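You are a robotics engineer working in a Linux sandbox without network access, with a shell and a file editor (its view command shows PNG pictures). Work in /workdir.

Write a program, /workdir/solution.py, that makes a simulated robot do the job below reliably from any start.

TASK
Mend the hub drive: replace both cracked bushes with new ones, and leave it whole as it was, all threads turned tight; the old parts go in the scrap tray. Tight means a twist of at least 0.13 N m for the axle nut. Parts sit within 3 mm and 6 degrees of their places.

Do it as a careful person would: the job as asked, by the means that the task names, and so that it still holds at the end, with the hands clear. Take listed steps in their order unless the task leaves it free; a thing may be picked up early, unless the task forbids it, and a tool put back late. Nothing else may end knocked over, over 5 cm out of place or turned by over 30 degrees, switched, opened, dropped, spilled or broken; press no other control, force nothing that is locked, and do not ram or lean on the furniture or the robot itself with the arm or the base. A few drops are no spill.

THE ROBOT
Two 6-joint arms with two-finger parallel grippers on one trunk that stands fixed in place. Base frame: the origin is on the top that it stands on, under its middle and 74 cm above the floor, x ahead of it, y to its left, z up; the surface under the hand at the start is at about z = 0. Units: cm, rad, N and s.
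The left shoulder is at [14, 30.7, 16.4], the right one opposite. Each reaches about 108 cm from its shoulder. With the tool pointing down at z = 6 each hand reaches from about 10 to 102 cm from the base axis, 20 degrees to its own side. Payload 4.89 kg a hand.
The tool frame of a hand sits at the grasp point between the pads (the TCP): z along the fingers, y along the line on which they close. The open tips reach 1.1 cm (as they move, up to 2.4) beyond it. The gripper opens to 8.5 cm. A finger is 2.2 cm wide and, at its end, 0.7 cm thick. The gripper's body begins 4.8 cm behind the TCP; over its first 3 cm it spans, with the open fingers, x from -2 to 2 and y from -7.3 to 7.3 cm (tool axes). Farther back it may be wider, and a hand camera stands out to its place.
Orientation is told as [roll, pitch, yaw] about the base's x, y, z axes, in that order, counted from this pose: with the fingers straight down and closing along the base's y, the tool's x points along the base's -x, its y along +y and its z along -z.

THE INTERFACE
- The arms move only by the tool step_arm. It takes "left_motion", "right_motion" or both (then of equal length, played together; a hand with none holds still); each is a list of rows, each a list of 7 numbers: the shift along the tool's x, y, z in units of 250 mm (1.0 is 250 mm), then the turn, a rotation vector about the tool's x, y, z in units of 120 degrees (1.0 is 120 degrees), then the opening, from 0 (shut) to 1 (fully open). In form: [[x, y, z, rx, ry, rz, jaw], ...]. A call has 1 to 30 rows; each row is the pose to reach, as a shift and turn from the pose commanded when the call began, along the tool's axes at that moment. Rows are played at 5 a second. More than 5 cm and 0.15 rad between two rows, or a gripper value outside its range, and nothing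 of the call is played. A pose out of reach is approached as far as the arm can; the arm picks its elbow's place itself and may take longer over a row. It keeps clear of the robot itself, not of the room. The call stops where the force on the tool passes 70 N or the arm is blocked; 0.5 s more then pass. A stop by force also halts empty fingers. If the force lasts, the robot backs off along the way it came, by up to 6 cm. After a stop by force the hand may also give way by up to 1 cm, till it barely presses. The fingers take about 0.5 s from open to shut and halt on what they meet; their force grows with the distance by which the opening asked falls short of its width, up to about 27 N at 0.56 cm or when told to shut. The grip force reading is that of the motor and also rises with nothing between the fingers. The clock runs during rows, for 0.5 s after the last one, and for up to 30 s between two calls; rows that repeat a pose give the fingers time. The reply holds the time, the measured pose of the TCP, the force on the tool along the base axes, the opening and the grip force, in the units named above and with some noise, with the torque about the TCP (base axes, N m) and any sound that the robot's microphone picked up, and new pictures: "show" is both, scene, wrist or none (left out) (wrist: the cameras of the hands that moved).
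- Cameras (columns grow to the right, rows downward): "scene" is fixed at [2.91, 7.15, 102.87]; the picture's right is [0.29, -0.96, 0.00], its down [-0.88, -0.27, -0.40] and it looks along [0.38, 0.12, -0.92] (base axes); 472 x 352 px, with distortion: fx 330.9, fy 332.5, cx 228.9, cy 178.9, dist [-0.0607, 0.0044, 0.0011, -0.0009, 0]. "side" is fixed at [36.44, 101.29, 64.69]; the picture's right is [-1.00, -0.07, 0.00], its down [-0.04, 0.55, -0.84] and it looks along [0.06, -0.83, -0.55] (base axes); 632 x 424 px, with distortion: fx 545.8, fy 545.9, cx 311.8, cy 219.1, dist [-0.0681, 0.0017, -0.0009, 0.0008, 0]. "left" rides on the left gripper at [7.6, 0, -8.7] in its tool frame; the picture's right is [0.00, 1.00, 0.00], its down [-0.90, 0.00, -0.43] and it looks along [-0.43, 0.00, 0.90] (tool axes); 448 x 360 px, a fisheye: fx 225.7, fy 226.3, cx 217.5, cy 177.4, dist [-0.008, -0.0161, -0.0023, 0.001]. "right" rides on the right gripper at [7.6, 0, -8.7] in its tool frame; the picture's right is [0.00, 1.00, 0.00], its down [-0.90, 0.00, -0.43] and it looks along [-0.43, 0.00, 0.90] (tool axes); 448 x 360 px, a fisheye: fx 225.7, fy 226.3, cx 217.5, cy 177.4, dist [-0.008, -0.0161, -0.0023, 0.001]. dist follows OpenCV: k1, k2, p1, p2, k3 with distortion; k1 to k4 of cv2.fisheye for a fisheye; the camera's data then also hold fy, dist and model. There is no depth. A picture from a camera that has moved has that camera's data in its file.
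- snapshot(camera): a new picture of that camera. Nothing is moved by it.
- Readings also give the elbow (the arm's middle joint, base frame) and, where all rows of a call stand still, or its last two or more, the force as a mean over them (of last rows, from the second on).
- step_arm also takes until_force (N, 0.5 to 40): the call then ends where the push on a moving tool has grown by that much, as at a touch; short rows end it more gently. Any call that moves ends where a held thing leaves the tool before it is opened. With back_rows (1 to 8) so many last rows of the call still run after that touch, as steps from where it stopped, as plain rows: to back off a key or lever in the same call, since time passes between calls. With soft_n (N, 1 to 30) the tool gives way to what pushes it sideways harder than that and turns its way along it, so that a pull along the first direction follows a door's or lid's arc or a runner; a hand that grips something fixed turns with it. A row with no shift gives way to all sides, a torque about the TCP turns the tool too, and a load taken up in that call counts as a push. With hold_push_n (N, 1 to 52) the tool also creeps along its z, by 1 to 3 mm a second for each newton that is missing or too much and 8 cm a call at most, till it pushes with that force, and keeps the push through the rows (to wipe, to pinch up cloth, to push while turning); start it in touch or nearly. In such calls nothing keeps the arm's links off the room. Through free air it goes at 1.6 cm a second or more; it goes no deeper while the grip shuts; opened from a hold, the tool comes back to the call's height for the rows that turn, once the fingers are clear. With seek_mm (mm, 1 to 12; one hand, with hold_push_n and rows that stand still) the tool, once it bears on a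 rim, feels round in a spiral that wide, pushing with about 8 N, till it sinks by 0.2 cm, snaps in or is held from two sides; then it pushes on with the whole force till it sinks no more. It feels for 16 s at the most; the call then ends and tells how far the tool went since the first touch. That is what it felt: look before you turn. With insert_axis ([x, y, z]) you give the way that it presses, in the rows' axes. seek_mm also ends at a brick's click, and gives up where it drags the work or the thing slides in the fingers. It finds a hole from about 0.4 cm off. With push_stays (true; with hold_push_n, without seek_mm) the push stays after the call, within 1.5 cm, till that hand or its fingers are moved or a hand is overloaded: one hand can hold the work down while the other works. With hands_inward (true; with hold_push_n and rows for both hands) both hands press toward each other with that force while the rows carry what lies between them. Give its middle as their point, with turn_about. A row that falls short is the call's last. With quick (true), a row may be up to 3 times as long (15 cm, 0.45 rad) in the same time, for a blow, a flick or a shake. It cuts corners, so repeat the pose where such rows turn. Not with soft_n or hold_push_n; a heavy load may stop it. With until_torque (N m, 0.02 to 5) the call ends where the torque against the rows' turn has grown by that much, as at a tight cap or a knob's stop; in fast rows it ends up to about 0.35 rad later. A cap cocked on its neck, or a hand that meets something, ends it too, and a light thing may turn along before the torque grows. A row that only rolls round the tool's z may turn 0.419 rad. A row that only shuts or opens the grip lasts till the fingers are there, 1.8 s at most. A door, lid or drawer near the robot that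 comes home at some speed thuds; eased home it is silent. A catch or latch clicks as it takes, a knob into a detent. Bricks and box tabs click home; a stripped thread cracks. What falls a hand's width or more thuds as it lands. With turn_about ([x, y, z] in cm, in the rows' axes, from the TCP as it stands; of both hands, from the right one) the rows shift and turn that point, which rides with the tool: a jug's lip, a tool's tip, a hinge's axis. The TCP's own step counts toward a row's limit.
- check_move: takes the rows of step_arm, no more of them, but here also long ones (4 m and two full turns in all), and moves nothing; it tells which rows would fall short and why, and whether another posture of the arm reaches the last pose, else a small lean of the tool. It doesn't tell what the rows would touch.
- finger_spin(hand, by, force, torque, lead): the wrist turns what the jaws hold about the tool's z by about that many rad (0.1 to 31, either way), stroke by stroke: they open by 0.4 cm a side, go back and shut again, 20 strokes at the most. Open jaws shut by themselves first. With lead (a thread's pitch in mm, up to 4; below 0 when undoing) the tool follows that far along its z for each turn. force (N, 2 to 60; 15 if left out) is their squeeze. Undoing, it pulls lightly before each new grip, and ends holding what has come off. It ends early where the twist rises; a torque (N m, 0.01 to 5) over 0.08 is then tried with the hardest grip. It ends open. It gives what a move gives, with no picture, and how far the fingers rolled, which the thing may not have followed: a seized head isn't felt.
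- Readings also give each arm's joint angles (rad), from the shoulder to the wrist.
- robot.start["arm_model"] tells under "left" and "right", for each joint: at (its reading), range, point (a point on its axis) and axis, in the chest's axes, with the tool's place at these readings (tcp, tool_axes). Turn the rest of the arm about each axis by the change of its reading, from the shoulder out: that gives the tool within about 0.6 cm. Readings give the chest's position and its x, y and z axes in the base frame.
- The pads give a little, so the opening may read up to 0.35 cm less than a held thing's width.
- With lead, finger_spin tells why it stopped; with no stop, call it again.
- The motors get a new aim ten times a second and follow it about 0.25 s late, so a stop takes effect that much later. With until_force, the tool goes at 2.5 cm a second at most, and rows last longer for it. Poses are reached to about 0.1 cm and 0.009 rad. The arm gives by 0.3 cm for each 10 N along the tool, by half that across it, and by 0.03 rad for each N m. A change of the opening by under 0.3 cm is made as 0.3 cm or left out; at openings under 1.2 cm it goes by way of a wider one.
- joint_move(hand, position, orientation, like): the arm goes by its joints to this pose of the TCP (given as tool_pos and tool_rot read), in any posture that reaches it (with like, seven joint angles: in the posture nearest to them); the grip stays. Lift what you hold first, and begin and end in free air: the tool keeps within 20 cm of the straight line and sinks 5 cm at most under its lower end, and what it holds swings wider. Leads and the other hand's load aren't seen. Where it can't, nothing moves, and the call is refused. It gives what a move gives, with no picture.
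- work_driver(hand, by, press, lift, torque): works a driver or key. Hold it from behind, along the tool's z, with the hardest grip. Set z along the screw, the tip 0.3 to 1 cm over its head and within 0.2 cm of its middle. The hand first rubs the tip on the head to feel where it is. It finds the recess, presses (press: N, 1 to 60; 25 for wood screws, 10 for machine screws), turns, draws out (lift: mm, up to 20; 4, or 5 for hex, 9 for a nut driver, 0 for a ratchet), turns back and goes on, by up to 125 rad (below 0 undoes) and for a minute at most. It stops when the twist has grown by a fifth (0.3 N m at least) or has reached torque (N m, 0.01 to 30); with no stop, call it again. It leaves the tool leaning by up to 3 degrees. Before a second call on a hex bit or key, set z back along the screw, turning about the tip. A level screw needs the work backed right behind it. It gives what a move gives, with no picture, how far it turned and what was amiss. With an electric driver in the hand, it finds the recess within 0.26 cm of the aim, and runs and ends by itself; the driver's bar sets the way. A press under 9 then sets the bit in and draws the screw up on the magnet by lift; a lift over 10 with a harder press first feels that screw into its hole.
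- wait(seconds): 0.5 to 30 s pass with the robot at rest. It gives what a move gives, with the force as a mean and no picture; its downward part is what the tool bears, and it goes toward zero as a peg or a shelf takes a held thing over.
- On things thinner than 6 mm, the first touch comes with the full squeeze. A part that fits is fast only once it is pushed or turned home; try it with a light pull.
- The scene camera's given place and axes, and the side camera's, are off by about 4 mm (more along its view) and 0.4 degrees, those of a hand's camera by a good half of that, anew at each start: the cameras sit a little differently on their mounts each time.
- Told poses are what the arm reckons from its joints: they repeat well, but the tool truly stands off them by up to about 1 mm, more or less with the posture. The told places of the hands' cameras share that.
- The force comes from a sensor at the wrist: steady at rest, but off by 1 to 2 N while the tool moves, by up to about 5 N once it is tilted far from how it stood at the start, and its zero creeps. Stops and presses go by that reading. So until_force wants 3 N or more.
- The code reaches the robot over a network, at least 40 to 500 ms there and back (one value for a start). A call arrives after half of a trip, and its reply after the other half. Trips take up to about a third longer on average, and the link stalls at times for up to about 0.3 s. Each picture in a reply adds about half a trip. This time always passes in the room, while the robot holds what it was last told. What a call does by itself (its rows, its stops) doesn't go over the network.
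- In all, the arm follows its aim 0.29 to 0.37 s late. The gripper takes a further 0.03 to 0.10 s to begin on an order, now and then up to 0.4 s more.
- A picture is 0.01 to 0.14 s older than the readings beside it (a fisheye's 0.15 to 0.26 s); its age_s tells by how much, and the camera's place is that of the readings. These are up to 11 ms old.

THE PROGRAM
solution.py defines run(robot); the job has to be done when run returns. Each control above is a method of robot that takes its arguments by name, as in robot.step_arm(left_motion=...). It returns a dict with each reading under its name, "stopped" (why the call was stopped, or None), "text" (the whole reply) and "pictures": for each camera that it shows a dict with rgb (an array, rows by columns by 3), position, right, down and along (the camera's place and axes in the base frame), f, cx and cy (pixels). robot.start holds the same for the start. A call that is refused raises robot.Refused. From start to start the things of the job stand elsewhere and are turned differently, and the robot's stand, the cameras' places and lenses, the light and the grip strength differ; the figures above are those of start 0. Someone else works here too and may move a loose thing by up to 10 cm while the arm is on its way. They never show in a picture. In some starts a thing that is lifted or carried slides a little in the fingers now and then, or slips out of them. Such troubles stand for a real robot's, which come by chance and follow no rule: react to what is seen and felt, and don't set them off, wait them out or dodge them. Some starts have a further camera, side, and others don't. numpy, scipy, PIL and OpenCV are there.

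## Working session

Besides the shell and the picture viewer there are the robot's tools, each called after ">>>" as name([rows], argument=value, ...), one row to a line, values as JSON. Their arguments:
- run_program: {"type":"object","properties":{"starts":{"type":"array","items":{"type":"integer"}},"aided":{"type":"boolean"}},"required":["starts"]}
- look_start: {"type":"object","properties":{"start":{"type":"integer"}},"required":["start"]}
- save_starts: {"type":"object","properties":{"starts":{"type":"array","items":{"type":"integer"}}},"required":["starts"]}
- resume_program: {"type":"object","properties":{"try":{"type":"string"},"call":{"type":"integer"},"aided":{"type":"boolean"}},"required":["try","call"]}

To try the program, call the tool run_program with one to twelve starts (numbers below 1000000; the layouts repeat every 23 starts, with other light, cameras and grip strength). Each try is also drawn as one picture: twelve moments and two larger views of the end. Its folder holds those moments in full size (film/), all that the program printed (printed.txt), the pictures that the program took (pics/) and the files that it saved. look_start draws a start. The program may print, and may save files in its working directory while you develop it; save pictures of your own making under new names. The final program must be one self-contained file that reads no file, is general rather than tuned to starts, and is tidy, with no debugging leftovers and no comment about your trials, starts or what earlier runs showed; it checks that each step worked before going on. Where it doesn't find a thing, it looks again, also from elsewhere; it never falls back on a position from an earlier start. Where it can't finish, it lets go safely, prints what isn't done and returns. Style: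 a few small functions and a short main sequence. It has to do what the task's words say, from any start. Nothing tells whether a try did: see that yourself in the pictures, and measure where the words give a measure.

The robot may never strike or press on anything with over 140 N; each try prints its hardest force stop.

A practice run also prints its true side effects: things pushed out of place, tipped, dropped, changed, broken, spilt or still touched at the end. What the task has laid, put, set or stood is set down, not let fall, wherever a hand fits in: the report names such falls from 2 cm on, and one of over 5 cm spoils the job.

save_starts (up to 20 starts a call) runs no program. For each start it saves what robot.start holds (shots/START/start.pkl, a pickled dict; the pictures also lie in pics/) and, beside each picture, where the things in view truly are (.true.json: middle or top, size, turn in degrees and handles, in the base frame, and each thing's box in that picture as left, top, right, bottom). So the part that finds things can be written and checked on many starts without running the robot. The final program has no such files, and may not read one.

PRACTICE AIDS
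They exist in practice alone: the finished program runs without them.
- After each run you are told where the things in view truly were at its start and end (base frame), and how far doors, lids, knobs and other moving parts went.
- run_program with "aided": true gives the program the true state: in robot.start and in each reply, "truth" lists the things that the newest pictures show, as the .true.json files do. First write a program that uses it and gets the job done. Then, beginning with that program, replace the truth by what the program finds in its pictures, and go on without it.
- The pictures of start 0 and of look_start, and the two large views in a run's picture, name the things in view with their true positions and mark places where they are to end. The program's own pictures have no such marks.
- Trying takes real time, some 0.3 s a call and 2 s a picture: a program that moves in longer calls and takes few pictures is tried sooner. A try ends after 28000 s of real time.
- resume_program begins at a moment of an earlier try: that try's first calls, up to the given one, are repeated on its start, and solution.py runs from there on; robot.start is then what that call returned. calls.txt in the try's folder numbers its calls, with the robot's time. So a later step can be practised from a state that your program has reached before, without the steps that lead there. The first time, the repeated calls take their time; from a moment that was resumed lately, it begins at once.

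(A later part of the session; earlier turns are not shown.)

```bash
cd /workdir; for s in 122 124; do n=$(grep -n "passed its limit" runs/035_start$s/log.txt | head -1 | cut -d: -f1); echo == $s; sed -n "$((n-14)),$((n+8))p" runs/035_start$s/log.txt | grep -v "> best_pose" | cut -c1-190; done
```

```text
== 122
 365   742  . check right hand would fall short: row 2, 3, 4 (row 2: joint 6 at its end (1 is at the shoulder); short by 3.3 cm an
 366   742 < best_pose Po([40.18 12.58  2.6 ],0.48,0.00)
 367   746 . r [25.77, 17.14, 18.02] [0.002, 0.007, -1.789] F [0.6, 0.0, 0.0] Tz -0.01 gap 2.16  
 368   750 . r [40.24, 12.56, 18.04] [-0.005, 0.005, 0.473] F [0.9, 0.3, 0.5] Tz 0.01 gap 2.16  
 368   750 > set_down 2.60
 369   757  . r [40.22, 12.58, 3.88] [-0.005, 0.007, 0.473] F [2.0, 0.3, 0.8] Tz -0.02 gap 2.16 {'until_force': 6} 
 370   759  . r [40.26, 12.63, 3.68] [-0.004, 0.009, 0.473] F [2.6, 0.2, -0.2] Tz -0.03 gap 2.16 {'until_force': 4} STOP stopped in row 5 (right hand): the force on the tool changed by as mu
 370   759 < set_down False
 371   759 < best_pose Po([33.02 -0.99  2.6 ],2.40,0.00)
 372   762 . r [40.08, 12.49, 17.99] [-0.002, 0.002, 0.475] F [1.2, -0.8, -0.2] Tz -0.01 gap 2.16  
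 373   766 . r [33.1, -0.99, 18.08] [-0.002, 0.002, 2.396] F [0.6, -0.3, 0.3] Tz 0.01 gap 2.16  
 373   766 > set_down 2.60
 374   772  . r [33.05, -0.85, 4.5] [-0.002, 0.002, 2.405] F [0.8, -1.3, -0.3] Tz 0.01 gap 2.16 {'until_force': 6} STOP stopped in row 9 (right hand): the force on the tool passed its limit 
 374   772 < set_down False
 375   772 < best_pose Po([24.95 15.2   2.6 ],2.15,0.00)
 376   775 . r [33.0, -0.94, 18.04] [-0.002, 0.002, 2.405] F [0.4, -1.3, -0.6] Tz 0.0 gap 2.16  
 377   777 . r [24.94, 15.23, 18.07] [0.0, 0.002, 2.155] F [0.9, -0.6, 0.3] Tz 0.01 gap 2.16  
 377   777 > set_down 2.60
 378   784  . r [24.93, 15.24, 3.94] [-0.002, 0.01, 2.154] F [0.9, -0.4, 0.3] Tz 0.0 gap 2.16 {'until_force': 6} STOP stopped in row 9 (right hand): the force on the tool changed by as much 
 379   786  . r [24.91, 15.27, 3.68] [-0.004, 0.014, 2.152] F [-0.6, -0.6, 1.6] Tz -0.11 gap 2.16 {'until_force': 4} STOP stopped in row 4 (right hand): the force on the tool changed by as m
== 124
 601  1299   < best_pose Po([31.98 -3.2   3.2 ],1.77,0)
 602  1304   . r [32.07, -3.26, 17.29] [-0.001, 0.005, 1.768] F [0.9, 1.8, -0.1] Tz 0.0 gap 8.52  
 603  1306   . r [32.05, -3.26, 17.29] [-0.001, 0.004, 1.768] F [0.8, 1.5, 0.1] Tz 0.0 gap 4.08  
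 604  1306   . PIC 604
 604  1306  < look_down Pl([31.82 -3.25  1.2 ],2.78,True)
 604  1306  > reach_for spacer Pl([31.82 -3.25  1.2 ],2.78,True)
 605  1306   < best_pose Po([32.19 -3.39  2.55],2.78,0)
 606  1309   . r [32.2, -3.34, 17.27] [-0.004, -0.003, 2.785] F [0.7, 2.1, -0.1] Tz -0.01 gap 4.08  
 607  1315   . r [32.23, -3.37, 5.73] [-0.004, -0.003, 2.784] F [0.3, 1.9, 0.1] Tz 0.0 gap 4.08 {'until_force': 6} 
 608  1315   . PIC 608
 608  1315   fit spacer [Pl([31.84 -3.24  1.2 ],2.78,True),0.99] from Pl([31.82 -3.25  1.2 ],2.78,True)
 609  1317   . r [32.22, -3.37, 5.73] [0.001, 0.002, 2.779] F [0.8, 2.0, 0.9] Tz 0.0 gap 4.08  
 610  1319   . r [32.2, -3.4, 4.17] [-0.009, -0.002, 2.78] F [0.8, 1.4, -0.5] Tz 0.0 gap 4.08 {'until_force': 6} STOP stopped in row 6 (right hand): the force on the tool passed its limit at
 610  1319  < reach_for False
 610  1319  > look_down spacer Pl([31.82 -3.25  1.2 ],2.78,True)
 611  1319   < best_pose Po([31.82 -3.25  3.2 ],1.99,0)
 612  1322   . r [32.16, -3.35, 17.28] [-0.007, -0.002, 2.78] F [0.0, 1.2, -0.1] Tz -0.02 gap 4.08  
 613  1324   . r [31.82, -3.17, 17.24] [-0.002, 0.004, 1.995] F [0.1, 1.5, 0.0] Tz -0.02 gap 4.08  
 614  1324   . PIC 614
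 614  1324  < look_down Pl([31.8  -3.26  1.2 ],2.78,True)
```

```bash
cd /workdir; awk '$1>=322 && $1<=364' runs/035_start122/log.txt | grep -v "> best_pose\|\. check\|tray_in\|PIC" | cut -c1-150 | tail -48;  awk '$1>=379 && $1<=420' runs/035_start122/log.txt | grep "set_down\|TRUE\|RESULT\|TEST" | cut -c1-150
```

```text
 327   667   < best_pose Po([30.61 -4.16  3.2 ],1.05,-0.40)
 328   669   . r [30.67, -4.16, 17.24] [0.005, -0.403, 1.051] F [1.1, -0.9, 1.4] Tz 0.11 gap 4.2  
 329   674   . r [30.69, -4.12, 6.43] [0.005, -0.403, 1.049] F [0.9, -0.6, 0.9] Tz 0.1 gap 4.2 {'until_force': 6} 
 330   674   fit new bush [Pl([31.03 -3.44  1.2 ],1.02,False),0.96] from Pl([31.03 -3.42  1.2 ],1.05,False)
 331   676   . r [30.59, -4.2, 6.34] [0.005, -0.403, 1.04] F [0.6, -0.3, 1.1] Tz 0.07 gap 4.2  
 332   679   . r [30.58, -4.21, 3.23] [0.005, -0.403, 1.04] F [0.5, -0.9, 1.3] Tz 0.06 gap 4.2 {'until_force': 6} 
 332   679   > take_hold new bush Pl([31.03 -3.44  1.2 ],1.02,False)
 333   680    . r [30.57, -4.22, 3.25] [0.005, -0.401, 1.042] F [0.7, -0.9, 3.2] Tz 0.09 gap 2.2  
 333   680   < take_hold True
 333   680  < reach_for True
 333   680 < pick True
 341   680 < best_pose Po([18.32  6.9   2.88],3.80,0.95)
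 342   685 . r [30.52, -4.19, 18.1] [0.005, -0.4, 1.042] F [0.2, -0.6, 1.2] Tz 0.03 gap 2.2  
 343   691 . r [19.35, 5.99, 17.89] [0.003, 0.843, -2.712] F [1.6, -1.2, 1.4] Tz 0.16 gap 2.2  
 344   692 . r [18.33, 6.88, 18.09] [0.004, 0.941, -2.477] F [1.2, -0.6, 1.4] Tz 0.13 gap 2.2  
 344   692 > set_down 2.88
 345   699  . r [18.37, 6.88, 4.2] [0.004, 0.941, -2.477] F [0.6, -0.6, 2.2] Tz 0.09 gap 2.2 {'until_force': 6} 
 346   702  . r [18.39, 6.97, 2.83] [0.0, 0.944, -2.48] F [1.1, -1.0, 1.8] Tz 0.15 gap 2.2 {'until_force': 4} STOP stopped in row 12 (right hand): the
 347   703  . r [18.39, 6.97, 2.83] [0.002, 0.944, -2.48] F [1.5, -0.9, 1.7] Tz 0.16 gap 4.2  
 348   705  . r [18.41, 6.96, 6.2] [0.002, 0.944, -2.479] F [1.2, -0.8, 1.7] Tz 0.13 gap 4.2  
 348   705 < set_down True
 348   705 > pick new bush Pl([19.75  8.    1.2 ],0.00,False)
 348   705  > look_down new bush Pl([19.75  8.    1.2 ],0.00,False)
 349   705   < best_pose Po([19.75  8.    3.2 ],3.67,0)
 350   707   . r [18.4, 6.89, 17.25] [0.0, 0.944, -2.48] F [1.2, -0.3, 2.0] Tz 0.08 gap 4.2  
 351   710   . r [19.75, 8.04, 17.29] [-0.002, -0.002, -2.616] F [0.2, -0.8, 0.1] Tz 0.0 gap 4.2  
 352   710   . TRUE axle nut (43.5, 6.1, 0.7) -64.0 0
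 352   710   . TRUE new bush (19.6, 7.8, 1.2) 127.0 90
 352   710  < look_down Pl([19.62  7.84  1.25],0.62,True)
 352   710  > reach_for new bush Pl([19.62  7.84  1.25],0.62,True)
 353   710   < best_pose Po([19.29  7.61  2.55],0.62,0)
 354   716   . r [19.32, 7.7, 17.23] [-0.007, -0.002, 0.871] F [0.9, -0.4, -0.1] Tz -0.01 gap 4.2  
 355   718   . r [19.28, 7.57, 17.2] [0.005, 0.0, 0.618] F [0.6, 0.0, 0.0] Tz 0.03 gap 4.2  
 356   723   . r [19.27, 7.56, 5.78] [0.005, 0.0, 0.618] F [0.2, -0.8, 0.6] Tz 0.01 gap 4.2 {'until_force': 6} 
 357   723   fit new bush [Pl([19.67  7.9   1.25],0.64,True),0.80] from Pl([19.62  7.84  1.25],0.62,True)
 358   725   . r [19.42, 7.66, 5.79] [-0.002, 0.005, 0.619] F [0.1, -0.7, 0.0] Tz 0.0 gap 4.2  
 359   728   . r [19.36, 7.7, 2.56] [0.0, 0.005, 0.619] F [1.2, -0.5, 0.6] Tz 0.01 gap 4.2 {'until_force': 6} 
 359   728   > take_hold new bush Pl([19.67  7.9   1.25],0.64,True)
 360   729    . r [19.37, 7.71, 2.6] [-0.002, 0.003, 0.618] F [0.0, -2.0, 0.9] Tz 0.02 gap 2.16  
 360   729   < take_hold True
 360   729  < reach_for True
 360   729 < pick True
 361   729 < best_pose Po([25.83 17.1   2.6 ],-1.79,0.00)
 362   732 . r [19.33, 7.62, 18.01] [-0.004, 0.004, 0.619] F [0.4, -0.2, -0.1] Tz -0.03 gap 2.16  
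 363   736 . r [25.85, 17.12, 18.03] [0.003, 0.007, -1.789] F [0.3, -0.3, 0.3] Tz -0.01 gap 2.16  
 363   736 > set_down 2.60
 364   742  . r [25.8, 17.09, 5.94] [0.003, 0.007, -1.789] F [0.8, -1.0, 0.4] Tz 0.0 gap 2.16 {'until_force': 6} STOP stopped in row 8 (right hand): t
 364   742 < set_down False
 379   786 < set_down False
 382   791 > set_down 2.60
 386   803 < set_down True
 388   810 TEST new bush [35.  0.]
 391   815    . TRUE new bush (35.2, 0.0, 1.2) -139.0 90
 404   839   > set_down 2.67
 408   851   < set_down True
 419   870 RESULT new 0.1 Lu 60s
```

```bash
cd /workdir && wc -l src/*.py && cat dev/build.sh && cat src/a_vision.py
```

```text
  262 src/a_vision.py
  127 src/b_hand.py
  311 src/c_bench.py
  331 src/d_job.py
 1031 total
#!/bin/bash
cd /workdir
cat src/a_vision.py src/b_hand.py src/c_bench.py src/d_job.py > dev/main.py
if [ "$1" = final ]; then cp dev/main.py solution.py; else (cat dev/main.py; echo "INJECT, SEED = ${1:-0}, ${2:-0}"; cat dev/dbg.py) > solution.py; fi
python -c "import solution" && wc -l dev/main.py; rm -rf __pycache__
"""Mend the hub drive: strip it, swap its two cracked bushes for new ones and build it up again.

The right hand does the work and measures everything with its own camera, which it first
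calibrates on the sprocket. Lengths are in cm, angles in rad, forces in N.
"""
import math
from collections import namedtuple
from functools import cached_property

import cv2
import numpy as np
from scipy import ndimage
from scipy.optimize import least_squares
from scipy.spatial.transform import Rotation

# A ring-shaped part. "hold" is the height of the TCP over its underside, "jaw" the opening to come with.
Part = namedtuple("Part", "name colour radius bore height sides reach width hold jaw")
NUT = Part("axle nut", "grey", 1.1, 0.6, 1.3, 6, 1.1, 1.9, 2.6, 0.42)
SPACER = Part("spacer", "brass", 1.2, 0.66, 1.3, 24, 1.2, 2.4, 2.65, 0.48)
SPROCKET = Part("sprocket", "grey", 2.1, 0.66, 3.6, 4, 7.1, 4.2, 4.75, 0.7)
OLD_BUSH = Part("cracked bush", "grey", 1.25, 0.6, 2.4, 24, 1.25, 2.5, 3.75, 0.44)
NEW_BUSH = Part("new bush", "black", 1.25, 0.6, 2.4, 24, 1.25, 2.5, 3.2, 0.5)

# The drive: heights of the seats over the bench, and the circle of the pins and bushes.
BUSH_SEAT, HUB_TOP, BUSH_TOP = 6.7, 8.0, 9.1
SPROCKET_SEAT, SPACER_SEAT, NUT_SEAT, AXLE_TOP = 7.7, 11.3, 12.55, 13.85
PIN_CIRCLE, DISC_RISE, BOLT_RISE, THREAD_PITCH = 3.6, 2.15, 2.35, 0.125
TRAY_SIZE, TRAY_FLOOR, TRAY_RIM = (10, 13), 0.4, 3.5

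# Where a part is: its middle, its turn about the vertical, and whether it lies on its side.
Place = namedtuple("Place", "middle yaw lying")

CELL = 0.25
GRID = np.stack(np.meshgrid(np.arange(-6, 62, CELL), np.arange(-41, 46, CELL), indexing="ij"), -1)
UP = np.array([0.0, 0.0, 1.0])


class Trouble(Exception):
    """A step cannot be done."""


class Lost(Trouble):
    """A part can't be found, or can't be got at."""


class Slipped(Exception):
    """The part is no longer in the fingers."""


def heading(angle):
    return np.array([math.cos(angle), math.sin(angle), 0.0])


def at(point, z):
    return np.array([point[0], point[1], z])


def apart(a, b):
    return math.hypot(a[0] - b[0], a[1] - b[1])


def distances(point):
    return np.linalg.norm(GRID - point[:2], axis=-1)


def nearest_turn(angle, wanted, period):
    return angle + period * round((wanted - angle) / period)


def half_height(part, lying):
    return (part.width if lying else part.height) / 2


def ring(middle, radius, sides=24, phase=0.0):
    return np.array([middle + radius * heading(phase + 2 * math.pi * k / sides) for k in range(sides)])


def pin_circle(axis, yaw, z):
    return ring(at(axis, z), PIN_CIRCLE, 4, yaw + math.pi / 4)


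# ---------------------------------------------------------------- seeing

# Scores of an outline on a picture's edges.
PLAIN, SURE, LIKELY, FAINT = 0.82, 0.7, 0.55, 0.3


class View:
    """A picture of a hand camera, whose told place is corrected by `mount` (shift, turn)."""

    def __init__(self, picture, mount):
        self.picture = picture
        axes = np.column_stack([picture["right"], picture["down"], picture["along"]])
        self.origin = picture["position"] + axes @ mount[:3]
        self.axes = axes @ Rotation.from_rotvec(mount[3:]).as_matrix()
        self.focal = np.array([picture["f"], picture["fy"]])
        self.centre = np.array([picture["cx"], picture["cy"]])
        self.lens = [*picture["dist"][::-1], 1.0]

    def project(self, points):
        local = (points - self.origin) @ self.axes
        radius = np.hypot(local[..., 0], local[..., 1]) + 1e-9
        angle = np.minimum(np.arctan2(radius, local[..., 2]), 1.4)
        scale = angle * np.polyval(self.lens, angle ** 2) / radius
        return local[..., :2] * scale[..., None] * self.focal + self.centre

    def hull(self, points):
        return cv2.convexHull(self.project(points).astype(np.float32))[:, 0]

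    def lift(self, pixel, z):
        """The point at height z that a pixel shows."""
        offset = (pixel - self.centre) / self.focal
        angle = radius = np.linalg.norm(offset) + 1e-9
        for _ in range(6):
            angle = radius / np.polyval(self.lens, angle ** 2)
        ray = self.axes @ [*(offset * math.sin(angle) / radius), math.cos(angle)]
        return self.origin + ray * (z - self.origin[2]) / min(ray[2], -1e-3)

    def sample(self, image, points):
        pixels = self.project(points).astype(np.float32)
        values = cv2.remap(image.astype(np.float32), pixels.reshape(-1, pixels.shape[-2], 2), None, cv2.INTER_LINEAR)
        return values.reshape(pixels.shape[:-1])

    def plan(self, image, z):
        """The image laid out on the bench's grid at height z."""
        return self.sample(image, np.dstack([GRID, np.full(GRID.shape[:2], z)]))

    @cached_property
    def tones(self):
        """Lightness, greenness and warmth, on a logarithmic scale."""
        smooth = cv2.GaussianBlur(self.picture["rgb"].astype(np.float32), (0, 0), 1.0)
        red, green, blue = np.log(smooth + 6).transpose(2, 0, 1)
        return (red + green + blue) / 3, green - (red + blue) / 2, red - blue

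    @cached_property
    def masks(self):
        light, green, warmth = (cv2.GaussianBlur(tone, (0, 0), 0.7) for tone in self.tones)
        greenish = (green > 0.05) & (green < 0.35) & (light > 3.3)
        usual = [np.median(tone[greenish]) for tone in (light, green, warmth)]
        light, green, warmth = light - usual[0], green / usual[1], warmth - usual[2]
        bench = (green > 0.55) & (abs(warmth) < 0.3) & (light > -1.1)
        weight = cv2.GaussianBlur(bench.astype(np.float32), (0, 0), 15)
        shade = light - cv2.GaussianBlur(light * bench, (0, 0), 15) / (weight + 1e-6)
        bench &= shade > -0.65
        red, brass = (warmth > 0.4) & (green < -1), (warmth > 0.4) & (green > 0)
        return {"bench": bench, "red": red, "brass": brass, "shade": shade,
                "black": ~bench & (shade < -0.35) & (abs(warmth) < 0.4), "grey": ~bench & (abs(warmth) < 0.35)}

    @cached_property
    def slopes(self):
        """Gradients of lightness and of yellowness."""
        light, green, warmth = self.tones
        return [np.dstack([cv2.Sobel(tone, -1, 1, 0), cv2.Sobel(tone, -1, 0, 1)]) / 8 for tone in (light, 1.8 * green + 0.9 * warmth)]


def edge_points(polygon):
    """Evenly spaced points on a closed polygon, with their outward normals."""
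    closed = np.vstack([polygon, polygon[:1]])
    run = np.concatenate([[0], np.cumsum(np.linalg.norm(np.diff(closed, axis=0), axis=1))])
    steps = np.linspace(0, run[-1], max(12, int(run[-1] / 2.5)) + 1)
    nodes = np.column_stack([np.interp(steps, run, closed[:, k]) for k in (0, 1)])
    points, along = (nodes[1:] + nodes[:-1]) / 2, np.diff(nodes, axis=0)
    normals = along[:, ::-1] * (1, -1) / np.linalg.norm(along, axis=1)[:, None]
    return points, normals * np.sign(np.sum(normals * (points - points.mean(0))))


def match(view, outlines, reach, channel=0):
    """Shift outlines onto the picture's edges; gives the shift in pixels and a score up to 1.

    Each outline is a polygon and a sign: 1 if lighter inside, -1 if darker, 0 if either.
    """
    edges = [edge_points(polygon) for polygon, _ in outlines]
    points, normals = (np.vstack(column) for column in zip(*edges))
    signs = np.concatenate([np.full(len(edge[0]), sign) for edge, (_, sign) in zip(edges, outlines)])
    best = np.zeros(2)
    for steps in (np.arange(-round(reach), round(reach) + 1), np.linspace(-0.8, 0.8, 11)):
        shifts = best + np.stack(np.meshgrid(steps, steps), -1).reshape(-1, 2)
        slopes = cv2.remap(view.slopes[channel], (shifts[:, None] + points).astype(np.float32), None, cv2.INTER_CUBIC)
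        rise = (slopes * normals).sum(2)
        scores = np.tanh(np.where(signs == 0, abs(rise), -rise * signs) / 0.1).mean(1)
        best = shifts[scores.argmax()]
    return best, scores.max()


def sprocket_marks(view, place):
    """The bolt heads and the top of the boss: for each its middle and its outline."""
    foot = place.middle[2] - SPROCKET.height / 2
    marks = [(bolt, 0.5) for bolt in pin_circle(place.middle, place.yaw, foot + BOLT_RISE)]
    marks.append((at(place.middle, foot + SPROCKET.height), SPROCKET.radius))
    return [(middle, (view.project(ring(middle, radius)), 1)) for middle, radius in marks]


def outlines_of(view, part, place):
    """The edges that a part shows at a place. Of a nut on its side only the top flat stands out."""
    if part is SPROCKET:
        return [outline for _, outline in sprocket_marks(view, place)]
    turn = Rotation.from_euler("yz", [math.pi / 2 * place.lying, place.yaw]).as_matrix()
    near = UP * part.height / 2 * np.sign((view.origin - place.middle) @ turn[:, 2])
    face, back, bore = (place.middle + ring(end, radius, sides, math.pi / 6 * place.lying) @ turn.T for end, radius, sides in
                        ((near, part.radius, part.sides), (-near, part.radius, part.sides), (near, part.bore, 24)))
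    body = np.vstack([face, back])
    if part is NUT and place.lying:
        return [(view.hull(body[body[:, 2] > place.middle[2] + 0.5]), 1)]
    if part.colour == "brass":
        return [(view.hull(body), 1)]
    if part.colour == "black":
        return [(view.hull(body), -1), (view.project(bore), -1)]
    return [(view.hull(body), 0), (view.project(bore), -1)] + [(view.project(face), 1)] * (not place.lying)


def fit(view, part, places, reach):
    """The best of some trial places, each shifted by up to `reach` to suit the picture, and its score."""
    best = None, -1.0
    for place in places:
        pixels = reach * view.focal[0] / np.linalg.norm(place.middle - view.origin)
        shift, score = match(view, outlines_of(view, part, place), pixels, int(part.colour == "brass"))
        if score > best[1]:
            best = place._replace(middle=view.lift(view.project(place.middle) + shift, place.middle[2])), score
    return best


def measure(view, part, near, floor=0.0, reach=0.7):
    """Where and how a part rests on a level floor near a point, and the score of that."""
    standing = at(near, floor + part.height / 2)
    turns = np.arange(0, 2 * math.pi / part.sides, 0.1) if part.sides < 24 else [0.0]
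    place, score = fit(view, part, [Place(standing, yaw, False) for yaw in turns], reach)
    if part is not SPROCKET:
        trials = [Place(at(near, floor + part.width / 2), yaw, True) for yaw in np.arange(0, math.pi, 0.2)]
        lying, lying_score = fit(view, part, trials, reach)
        if lying_score > score:
            place = lying
    turns = np.linspace(-0.1, 0.1, 11) if place.lying or part.sides < 24 else [0.0]
    return fit(view, part, [place._replace(yaw=place.yaw + turn) for turn in turns], 0.1)


def sightings(view, part, floor=0.0):
    """Rough places of patches of a part's colour and size: the five that stand freest on the bench."""
    masks, z = view.masks, floor + part.height / 2
    radii = np.hypot(*np.mgrid[-36:37, -36:37]) * CELL

    def share(mask, inner, outer):
        kernel = (inner <= radii) & (radii < outer)
        return cv2.filter2D(view.plan(mask, z), -1, kernel / kernel.sum())

    inside = share(masks[part.colour], 0, part.reach)
    around = share(masks["bench"] | masks["red"], part.reach + 0.3, part.reach + 1.2)
    peaks = inside + around == ndimage.maximum_filter(inside + around, round(2 * part.reach / CELL))
    peaks &= (inside > 0.5) & (around > 0.5)
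    if part is not SPROCKET:
        peaks &= (share(masks["shade"] < -0.5, 0, part.reach) > 0.5) == (part is NEW_BUSH)
    return [at(point, z) for point in GRID[peaks][np.argsort((around + inside / 4)[peaks])[-5:]]]


def tray_in(view):
    """The middle of the red tray and the direction of its length, if the picture shows it whole."""
    labels, count = ndimage.label(view.plan(view.masks["red"], TRAY_RIM - 0.3) > 0.5)
    if count:
        cells = GRID[labels == 1 + np.bincount(labels.ravel())[1:].argmax()]
        middle, sides, turn = cv2.minAreaRect(cells.astype(np.float32))
        if abs(np.sort(sides) - TRAY_SIZE).max() < 1.8:
            return at(middle, 0.0), heading(math.radians(turn + 90 * (sides[1] > sides[0])))
    return None
```

```bash
cd /workdir && cat src/b_hand.py src/c_bench.py
```

```text
# ---------------------------------------------------------------- moving

DOWN = np.diag([-1.0, 1.0, -1.0])
FINGER_TIP, FINGER_HALF_WIDTH = 2.4, 1.1

# A pose of the tool. A pitch over 0 leans it toward its heading, away from its camera.
Pose = namedtuple("Pose", "pos yaw pitch")
# A part in the fingers: its middle in tool axes, the tool's pitch for setting it down, its turn
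# against the tool, and whether it then lies on its side.
Held = namedtuple("Held", "part offset pitch spin lying")


def frame(yaw, pitch):
    return Rotation.from_euler("yz", [pitch, yaw]).as_matrix() @ DOWN


def hand_points(jaw):
    """Points on the fingers, the gripper's body, the wrist and the camera, in tool axes."""
    half = 4.25 * jaw
    levels = [(1.1, half, 2.3), (1.1, half + 0.7, 2.3), (1.1, half + 1.3, 0), (1.6, half + 2.6, -2),
              (2, 7, -4.8), (2, 3.5, -4.8), (2, 0, -4.8), (3.8, 4, -7.8), (3.8, 0, -7.8), (4, 2, -14), (6, 4, -22)]
    body = [(x * a, y * b, z) for x, y, z in levels for a in (-1, 0, 1) for b in (-1, 1)]
    return np.array(body + [(x, y, z) for x, z in ((6, -7.8), (8.3, -7.1), (11.3, -9)) for y in (-2.5, 0, 2.5)])


class Hand:
    def __init__(self, robot, side):
        self.robot, self.side = robot, side
        self.reading, self.jaw, self.held = robot.start, 1.0, None

    def read(self, name):
        return self.reading[f"{self.side}_{name}"]

    @property
    def axes(self):
        return Rotation.from_euler("xyz", self.read("tool_rot")).as_matrix() @ DOWN

    @property
    def pose(self):
        """The measured pose, its yaw counted through the wrist's whole range."""
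        joints, (_, pitch, yaw) = self.read("joint angles"), self.read("tool_rot")
        wound = (joints[0] - joints[6]) * (1 if self.side == "right" else -1)
        return Pose(np.array(self.read("tool_pos")), nearest_turn(yaw, wound, 2 * math.pi), pitch)

    def row(self, shift, turn=(0, 0, 0)):
        return [float(value) for value in (*self.axes.T @ shift / 25, *np.divide(turn, math.radians(120)), self.jaw)]

    def rows_to(self, goal, count):
        start = self.pose
        between = [Pose(*(a + (b - a) * k / count for a, b in zip(start, goal))) for k in range(1, count + 1)]
        return [self.row(pos - start.pos, Rotation.from_matrix(self.axes.T @ frame(yaw, pitch)).as_rotvec())
                for pos, yaw, pitch in between]

    def play(self, rows, **options):
        """Play rows; tells whether they were stopped."""
        self.reading = self.robot.step_arm(**{self.side + "_motion": rows}, **options)
        if self.held and not self.grips(self.held.part):
            self.held = None
            raise Slipped
        return bool(self.reading["stopped"])

    def grips(self, part):
        return -0.7 < self.read("finger_gap") - part.width < 0.4

    def reaches(self, *poses):
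        rows = self.rows_to(poses[0], 3) + [self.rows_to(pose, 1)[0] for pose in poses[1:]]
        return "short" not in self.robot.check_move(**{self.side + "_motion": rows})["text"]

    def move(self, goal, **options):
        """Go straight to a pose; tells whether the tool got there."""
        for _ in range(4):
            start = self.pose
            turn = math.hypot(goal.yaw - start.yaw, goal.pitch - start.pitch)
            count = math.ceil(max(np.linalg.norm(goal.pos - start.pos) / 3.5, turn / 0.13, 1))
            rows = self.rows_to(goal, count)[:22]
            if self.play(rows + rows[-1:], **options):
                return False
            if count <= 22:
                break
        return np.linalg.norm(self.pose.pos - goal.pos) < 0.5 and abs(self.pose.yaw - goal.yaw) < 0.05

    def unwind(self, pos):
        """Get out of a joint's limit: go by the joints to stand upright high up, in the posture of the start."""
        self.rise(pos[2])
        self.reading = self.robot.joint_move(hand=self.side, position=pos.tolist(), orientation=[0, 0, 0],
                                             like=list(self.robot.start[f"{self.side}_joint angles"]))

    def nudge(self, shift, step=0.5, **options):
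        """Shift the commanded pose; tells whether that was stopped."""
        count = min(29, math.ceil(np.linalg.norm(shift) / step + 1e-6))
        rows = [self.row(shift * k / count) for k in range(1, count + 1)]
        return self.play(rows + rows[-1:], **options)

    def settle(self, pos):
        """Take out the last fraction of a millimetre."""
        for share in (0.9, 0.6, 0.6):
            error = pos - self.pose.pos
            if math.hypot(*error[:2]) < 0.04:
                break
            self.nudge(share * error)

    def roll(self, turn, rise=0.0, step=0.41, **options):
        """Turn about the upright tool's own axis, anticlockwise from above; tells whether that was stopped."""
        count = min(29, math.ceil(abs(turn) / step + 1e-6))
        rows = [self.row(UP * rise * k / count, (0, 0, -turn * k / count)) for k in range(1, count + 1)]
        return self.play(rows + rows[-1:], **options)

    def open(self, jaw):
        self.held = None
        if jaw != self.jaw:
            self.jaw = jaw
            self.play([self.row(0 * UP)])

    def shut_on(self, part):
        self.open(0.0)
        return self.grips(part)

    def lower(self, z, force=6, step=0.5):
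        """Go down to a height or to a touch; gives how far above that height the tool is then."""
        self.nudge(UP * (z - self.pose.pos[2]), step, until_force=force)
        return self.pose.pos[2] - z

    def rise(self, z):
        if self.pose.pos[2] < z - 0.2:
            self.nudge(UP * (z - self.pose.pos[2]), 2.0)


# ---------------------------------------------------------------- the bench

SURVEY = [Pose(np.array([x, y, 29.0]), 0.0, pitch)
          for x, y, pitch in ((38, -18, 0.1), (38, 10, 0.1), (26, 14, 0.35), (26, -10, 0.35))]
ASIDE = np.array([(0.0, 0, 0), (-5, -5, 0), (4, 14, 0)])
YAWS = np.arange(-4, 5, math.pi / 12)


class Bench:
    """The right hand at the bench: what it has seen there, and how it takes up and sets down parts."""

    def __init__(self, robot):
        self.hand = Hand(robot, "right")
        self.base = np.array(robot.start["arm_model"]["right"]["point"][0])
        self.mount = np.zeros(6)
        self.clear = np.zeros(GRID.shape[:2], bool)
        self.axis, self.hub_yaw, self.sprocket_on, self.tray = None, 0.0, True, None
        self.views, self.places, self.bumps, self.scrap = [], {}, [], []

    def look(self):
        """Take a picture and bring the map of the clear bench up to date."""
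        view = View(self.hand.robot.snapshot(camera="right")["pictures"]["right"], self.mount)
        if not self.hand.held:
            over_fingers = np.zeros(view.masks["bench"].shape)
            over_fingers[8:int(view.centre[1]), 70:-70] = 1
            steep = distances(view.origin) < 0.5 * view.origin[2]
            self.clear &= ~(steep & (view.plan(over_fingers, 0) > 0.5))
            self.clear |= view.plan(view.masks["bench"], 0) > 0.7
        return view

    def survey(self, aside):
        """Look over the whole bench, and note where it is clear and where the tray stands."""
        hand, self.views = self.hand, []
        hand.rise(SURVEY[0].pos[2])
        if not hand.held:
            hand.open(1.0)
        for pose in SURVEY:
            hand.move(pose._replace(pos=pose.pos + aside))
            self.views.append(self.look())
        self.clear = np.any([view.plan(view.masks["bench"], 0) > 0.7 for view in self.views], 0)
        trays = [(apart(tray[0], view.origin), tray) for view in self.views if (tray := tray_in(view))]
        self.tray = min(trays, key=lambda item: item[0])[1] if trays else None

    def beyond_tray(self, points):
        """How far points are outside the tray's rim."""
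        if not self.tray:
            return np.inf
        middle, length = self.tray
        local = (points[..., :2] - middle[:2]) @ np.array([np.cross(length, UP), length]).T[:2]
        return (abs(local) - np.divide(TRAY_SIZE, 2)).max(-1)

    def scrapped(self):
        return [self.tray[0] + offset for offset in self.scrap if self.tray]

    def heights(self, without=None):
        """How high things may stand on each cell. What hides the far bench is taken to slope up like the leaflet."""
        taken = ~self.clear
        backdrop = np.logical_and.accumulate(taken[::-1])[::-1]
        heights = np.maximum(3.6 * taken, 2.2 * CELL * backdrop.cumsum(0))
        if without is not None:
            heights[distances(without.middle) < 2.2] = 0
        beyond = self.beyond_tray(GRID)
        heights = np.where(beyond < -0.7, TRAY_FLOOR, np.where(beyond < 0.2, TRAY_RIM, heights))
        discs = [(point, OLD_BUSH.radius, TRAY_FLOOR + OLD_BUSH.height) for point in self.scrapped()]
        discs += [(self.axis, 6.2, HUB_TOP), *((pocket, 1.3, BUSH_TOP) for pocket in pin_circle(self.axis, self.hub_yaw, 0))]
        if self.sprocket_on:
            discs += [(self.axis, SPROCKET.reach, SPROCKET_SEAT + DISC_RISE), (self.axis, SPROCKET.radius, SPACER_SEAT)]
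        for middle, radius, height in discs + [(self.axis, 1.3, AXLE_TOP)]:
            heights[distances(middle) < radius] = height
        return heights

    def best_pose(self, poses, jaw, heights, leaning=False):
        """Of some poses the one within reach where the hand keeps best clear of things, rather upright or rather leaning."""
        grown = [ndimage.maximum_filter(heights, size) for size in (3, 9, 17)]

        def cost(pose):
            points = pose.pos + hand_points(jaw) @ frame(pose.yaw, pose.pitch).T
            cells = np.clip(np.rint((points[:, :2] - GRID[0, 0]) / CELL).astype(int), 0, np.array(heights.shape) - 1)
            overlap = [np.clip(layer[tuple(cells.T)] - points[:, 2], 0, 2).sum() for layer in grown]
            bumped = sum(apart(pose.pos, old.pos) < 1 and abs(math.sin(pose.yaw - old.yaw)) < 0.4 for old in self.bumps)
            effort = 0.1 * abs(pose.yaw - self.hand.pose.yaw) + 5 * abs(pose.pitch) + 8 * (leaning and not pose.pitch)
            return np.dot(overlap, (3, 0.5, 0.05)) + effort + 20 * bumped

        for pose in sorted((pose for pose in poses if self.wrist_allows(pose)), key=cost):
            if self.hand.reaches(pose._replace(pos=at(pose.pos, self.travel_height())), pose._replace(pos=pose.pos - 0.3 * UP)):
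                return pose
        return None

    def mid_yaw(self, point):
        """The tool's yaw over a point with the wrist in the middle of its range."""
        return math.atan2(point[1] - self.base[1], point[0] - self.base[0]) - math.asin(13.4 / max(14, apart(point, self.base)))

    def wrist_allows(self, pose):
        return abs(pose.yaw - self.mid_yaw(pose.pos)) < 2.85

    def travel_height(self):
        return AXLE_TOP + 1 + (self.hand.held.part.hold if self.hand.held else FINGER_TIP)

    def travel(self, pose, height=0.0):
        """Go to over a pose, above everything on the bench."""
        height = max(height, self.travel_height())
        self.hand.rise(height)
        goal = pose._replace(pos=at(pose.pos, height))
        if not (self.hand.move(goal) or self.hand.move(goal, until_force=10)):
            self.hand.unwind(SURVEY[0].pos)
            if not self.hand.move(goal, until_force=10):
                raise Trouble("the hand can't get to where it has to go")

    def grasps(self, part, place):
        """The poses in which a part can be taken. A leaning hand can stand a lying part up, an upright one only move it."""
        if place.lying:
            ways = [(place.yaw + k * math.pi, pitch) for k in range(-2, 3) for pitch in (-0.35, 0, 0.85)]
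            ways += [(place.yaw + (k + 0.5) * math.pi, 0) for k in range(-3, 3) if part.height > part.width - 0.3]
        else:
            step = math.pi / (3 if part is NUT else 12)
            ways = [(place.yaw + k * step, pitch) for k in range(round(-5 / step), round(5 / step)) for pitch in (0, 0.3, -0.3)]
        return [self.grasp(part, place, *way) for way in ways]

    @staticmethod
    def grasp(part, place, yaw, pitch):
        lowest = FINGER_TIP * math.cos(pitch) + FINGER_HALF_WIDTH * abs(math.sin(pitch)) + 0.15
        over = lowest - part.width / 2 if place.lying else max(lowest, part.hold) - part.height / 2
        ahead = (over * math.sin(pitch) - 0.4 * place.lying) / math.cos(pitch)
        return Pose(place.middle + over * UP + ahead * heading(yaw), yaw, pitch)

    def plan_grasp(self, part, place):
        heights = self.heights(place)
        if part is SPROCKET:
            heights[heights < 4] = 0
        return self.best_pose(self.grasps(part, place), part.jaw, heights, place.lying)

    def find_tray(self):
        for aside in ASIDE:
            self.survey(aside)
            if self.tray:
                return self.tray
        raise Trouble("the scrap tray isn't to be seen")

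    def strays(self, found, near):
        """Of some places and their scores the sure ones where no other part is known to be, the nearest first.

        Far from the drive there are things that resemble the parts, so the match has to be closer there.
        """
        known = [*pin_circle(self.axis, self.hub_yaw, 0), *self.scrapped()]
        for part, place in self.places.items():
            known.extend(pin_circle(place.middle, place.yaw, 0) if part is SPROCKET else [place.middle])
        places = []
        for place, score in sorted(found, key=lambda item: -item[1]):
            enough = SURE if apart(place.middle, self.axis) < 32 else PLAIN
            if score > enough and all(apart(place.middle, point) > 1.1 for point in known):
                known.append(place.middle)
                places.append(place)
        return sorted(places, key=lambda place: apart(place.middle, near))

    def seen(self, part, views, near):
        """The places where some pictures show a part on the bench."""
        return self.strays([measure(view, part, point, reach=0.4 * part.reach) for view in views
                            for point in sightings(view, part) if self.beyond_tray(point) > 0], near)

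    def rummage(self, part, middle, floor):
        """The places of a part on a level floor round a point, told by its shape alone from three sides."""
        height, views = max(self.travel_height(), floor + 11), []
        self.hand.rise(height)
        self.hand.open(1.0)
        for yaw in self.mid_yaw(middle) + np.array([-2.1, 0.0, 2.1]):
            self.hand.move(Pose(at(middle, height) + 4 * heading(yaw), yaw, 0.0))
            views.append(self.look())
        spots = [middle + (x, y, 0) for x in range(-6, 7, 2) for y in range(-6, 7, 2) if math.hypot(x, y) < 8]
        found = [measure(view, part, spot, floor, 1.1) for view in views for spot in spots]
        return self.strays([(place, np.median([fit(view, part, [place], 0.2)[1] for view in views]))
                            for place, score in found if score > SURE], middle)

    def floors(self, part):
        """The middles and heights of the things onto which a small part may have fallen."""
        if part is not SPROCKET:
            yield self.axis, SPROCKET_SEAT + DISC_RISE if self.sprocket_on else HUB_TOP
            if not self.sprocket_on and SPROCKET in self.places:
                yield self.places[SPROCKET].middle, DISC_RISE
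            if self.tray:
                yield self.tray[0], TRAY_FLOOR

    def guesses(self, part):
        """Where a part may be: where it last was, then what new looks show."""
        last = self.places.pop(part, None)
        near = self.axis if last is None else last.middle
        if last is None:
            yield from self.seen(part, self.views, near)
        else:
            for middle, floor in self.floors(part):
                if apart(middle, near) < 7:
                    yield from self.rummage(part, middle, floor)
            yield last
        for aside in ASIDE:
            self.survey(aside)
            yield from self.seen(part, self.views, near)
            for middle, floor in self.floors(part):
                yield from self.rummage(part, middle, floor)

    def look_down(self, part, guess):
        """The place of a part as seen from above a guess, or else that of the nearest such part in view."""
        pose = self.plan_grasp(part, guess._replace(lying=False))
        if not pose:
            return None
        self.travel(pose)
        self.hand.open(part.jaw)
        view, floor = self.look(), guess.middle[2] - half_height(part, guess.lying)
        place, score = measure(view, part, guess.middle, floor, 0.4 * part.reach)
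        if score < PLAIN:
            self.bumps.append(pose)
            place = next(iter(self.seen(part, [view], guess.middle)), place if score > LIKELY else None)
        return place and place._replace(yaw=nearest_turn(place.yaw, guess.yaw, math.pi if place.lying else 2 * math.pi / part.sides))

    def note_fall(self, part):
        """Begin the next search for a part under the hand."""
        self.places[part] = Place(at(self.hand.pose.pos, part.height / 2), 0.0, False)

    def pick(self, part, guess):
        """Follow up a guess, and take hold of the part once a look from above bears its place out."""
        for _ in range(5):
            place = self.look_down(part, guess)
            if not place:
                return False
            if apart(place.middle, guess.middle) < part.reach and self.reach_for(part, place):
                return True
            guess = place
        return False

    def reach_for(self, part, place):
        """Come down to a part on the bench, look once more from close by and take hold of it."""
        hand, pose = self.hand, self.plan_grasp(part, place)
        if not pose:
            return False
        self.travel(pose)
        if hand.lower(pose.pos[2] + 3.2, step=2) < 0.5:
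            close, score = fit(self.look(), part, [place._replace(yaw=place.yaw + turn) for turn in np.linspace(-0.06, 0.06, 13)], 0.5)
            if score < FAINT:
                return False
            pose = self.grasp(part, close, pose.yaw + close.yaw - place.yaw if part is NUT else pose.yaw, pose.pitch)
            hand.move(pose._replace(pos=pose.pos + 3.2 * UP))
            if hand.lower(pose.pos[2]) < 0.3:
                return self.take_hold(part, close)
        self.bumps.append(pose)
        return False

    def take_hold(self, part, place):
        hand = self.hand
        if not hand.shut_on(part):
            hand.open(part.jaw)
            return False
        offset = hand.axes.T @ (place.middle - hand.pose.pos) * (1, 0, 1)
        _, yaw, pitch = hand.pose
        if abs(pitch) < 0.05:
            hand.held = Held(part, offset, 0.0, place.yaw - yaw, place.lying)
        else:
            hand.held = Held(part, offset, pitch - math.copysign(1.2, pitch) * place.lying, place.yaw - yaw, False)
        self.places.pop(part, None)
        return True

    def holding_pose(self, point, foot, yaw):
        """The pose that has the held part over a point with its underside at height `foot`."""
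        held = self.hand.held
        return Pose(at(point, foot + half_height(held.part, held.lying)) - frame(yaw, held.pitch) @ held.offset, yaw, held.pitch)

    def free_spots(self, part, clear):
        """Spots where a part has room, the roomiest and nearest to the drive first."""
        room = ndimage.distance_transform_edt(np.pad(clear, 1))[1:-1, 1:-1] * CELL - part.reach
        away = distances(self.axis)
        handy = (distances(self.base) > 30) & (GRID[..., 0] > 16) & (away > 10 + part.reach)
        worth = np.where(handy & (room > 0.5), np.minimum(room, 4.5) - 0.08 * away, -np.inf)
        while np.isfinite(worth.max()):
            spot = GRID[np.unravel_index(worth.argmax(), worth.shape)]
            yield spot
            worth[distances(spot) < 4] = -np.inf

    def park(self):
        """Set the held part down on a free spot, leaving room for the sprocket while that is on the drive."""
        hand, held = self.hand, self.hand.held
        clear = self.clear.copy()
        if self.sprocket_on and held.part is not SPROCKET:
            clear &= distances(next(self.free_spots(SPROCKET, clear), self.axis)) > SPROCKET.reach + 1
        for spot in self.free_spots(held.part, clear):
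            pose = self.best_pose([self.holding_pose(spot, 0, yaw) for yaw in YAWS], held.part.jaw, self.heights())
            if pose:
                self.places[held.part] = Place(at(spot, half_height(held.part, held.lying)), pose.yaw + held.spin, held.lying)
                self.travel(pose)
                if self.set_down(pose.pos[2]):
                    self.clear &= distances(spot) > held.part.reach
                    return
        raise Trouble(f"there is no room to set down the {held.part.name}")

    def set_down(self, z, leeway=1.0):
        """Lower the held part till it rests, about at tool height z, and let go."""
        hand, part = self.hand, self.hand.held.part
        force = 7 if part is SPROCKET else 4
        if hand.lower(z + leeway + 0.3, force + 2, step=2) > 0.3 or hand.lower(z - 0.6, force, step=0.15) > 0.6 + leeway:
            return False
        hand.open(part.jaw)
        hand.rise(hand.pose.pos[2] + part.height + 1)
        return True

    def fetch(self, part):
        """Take a part off the bench, upright in an upright hand; any other way it is first set down anew."""
        for _ in range(6):
            if not any(self.pick(part, guess) for guess in self.guesses(part)):
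                break
            if not (self.hand.held.pitch or self.hand.held.lying):
                return
            self.park()
        raise Lost(f"no {part.name} is to be found where it can be taken up")
```

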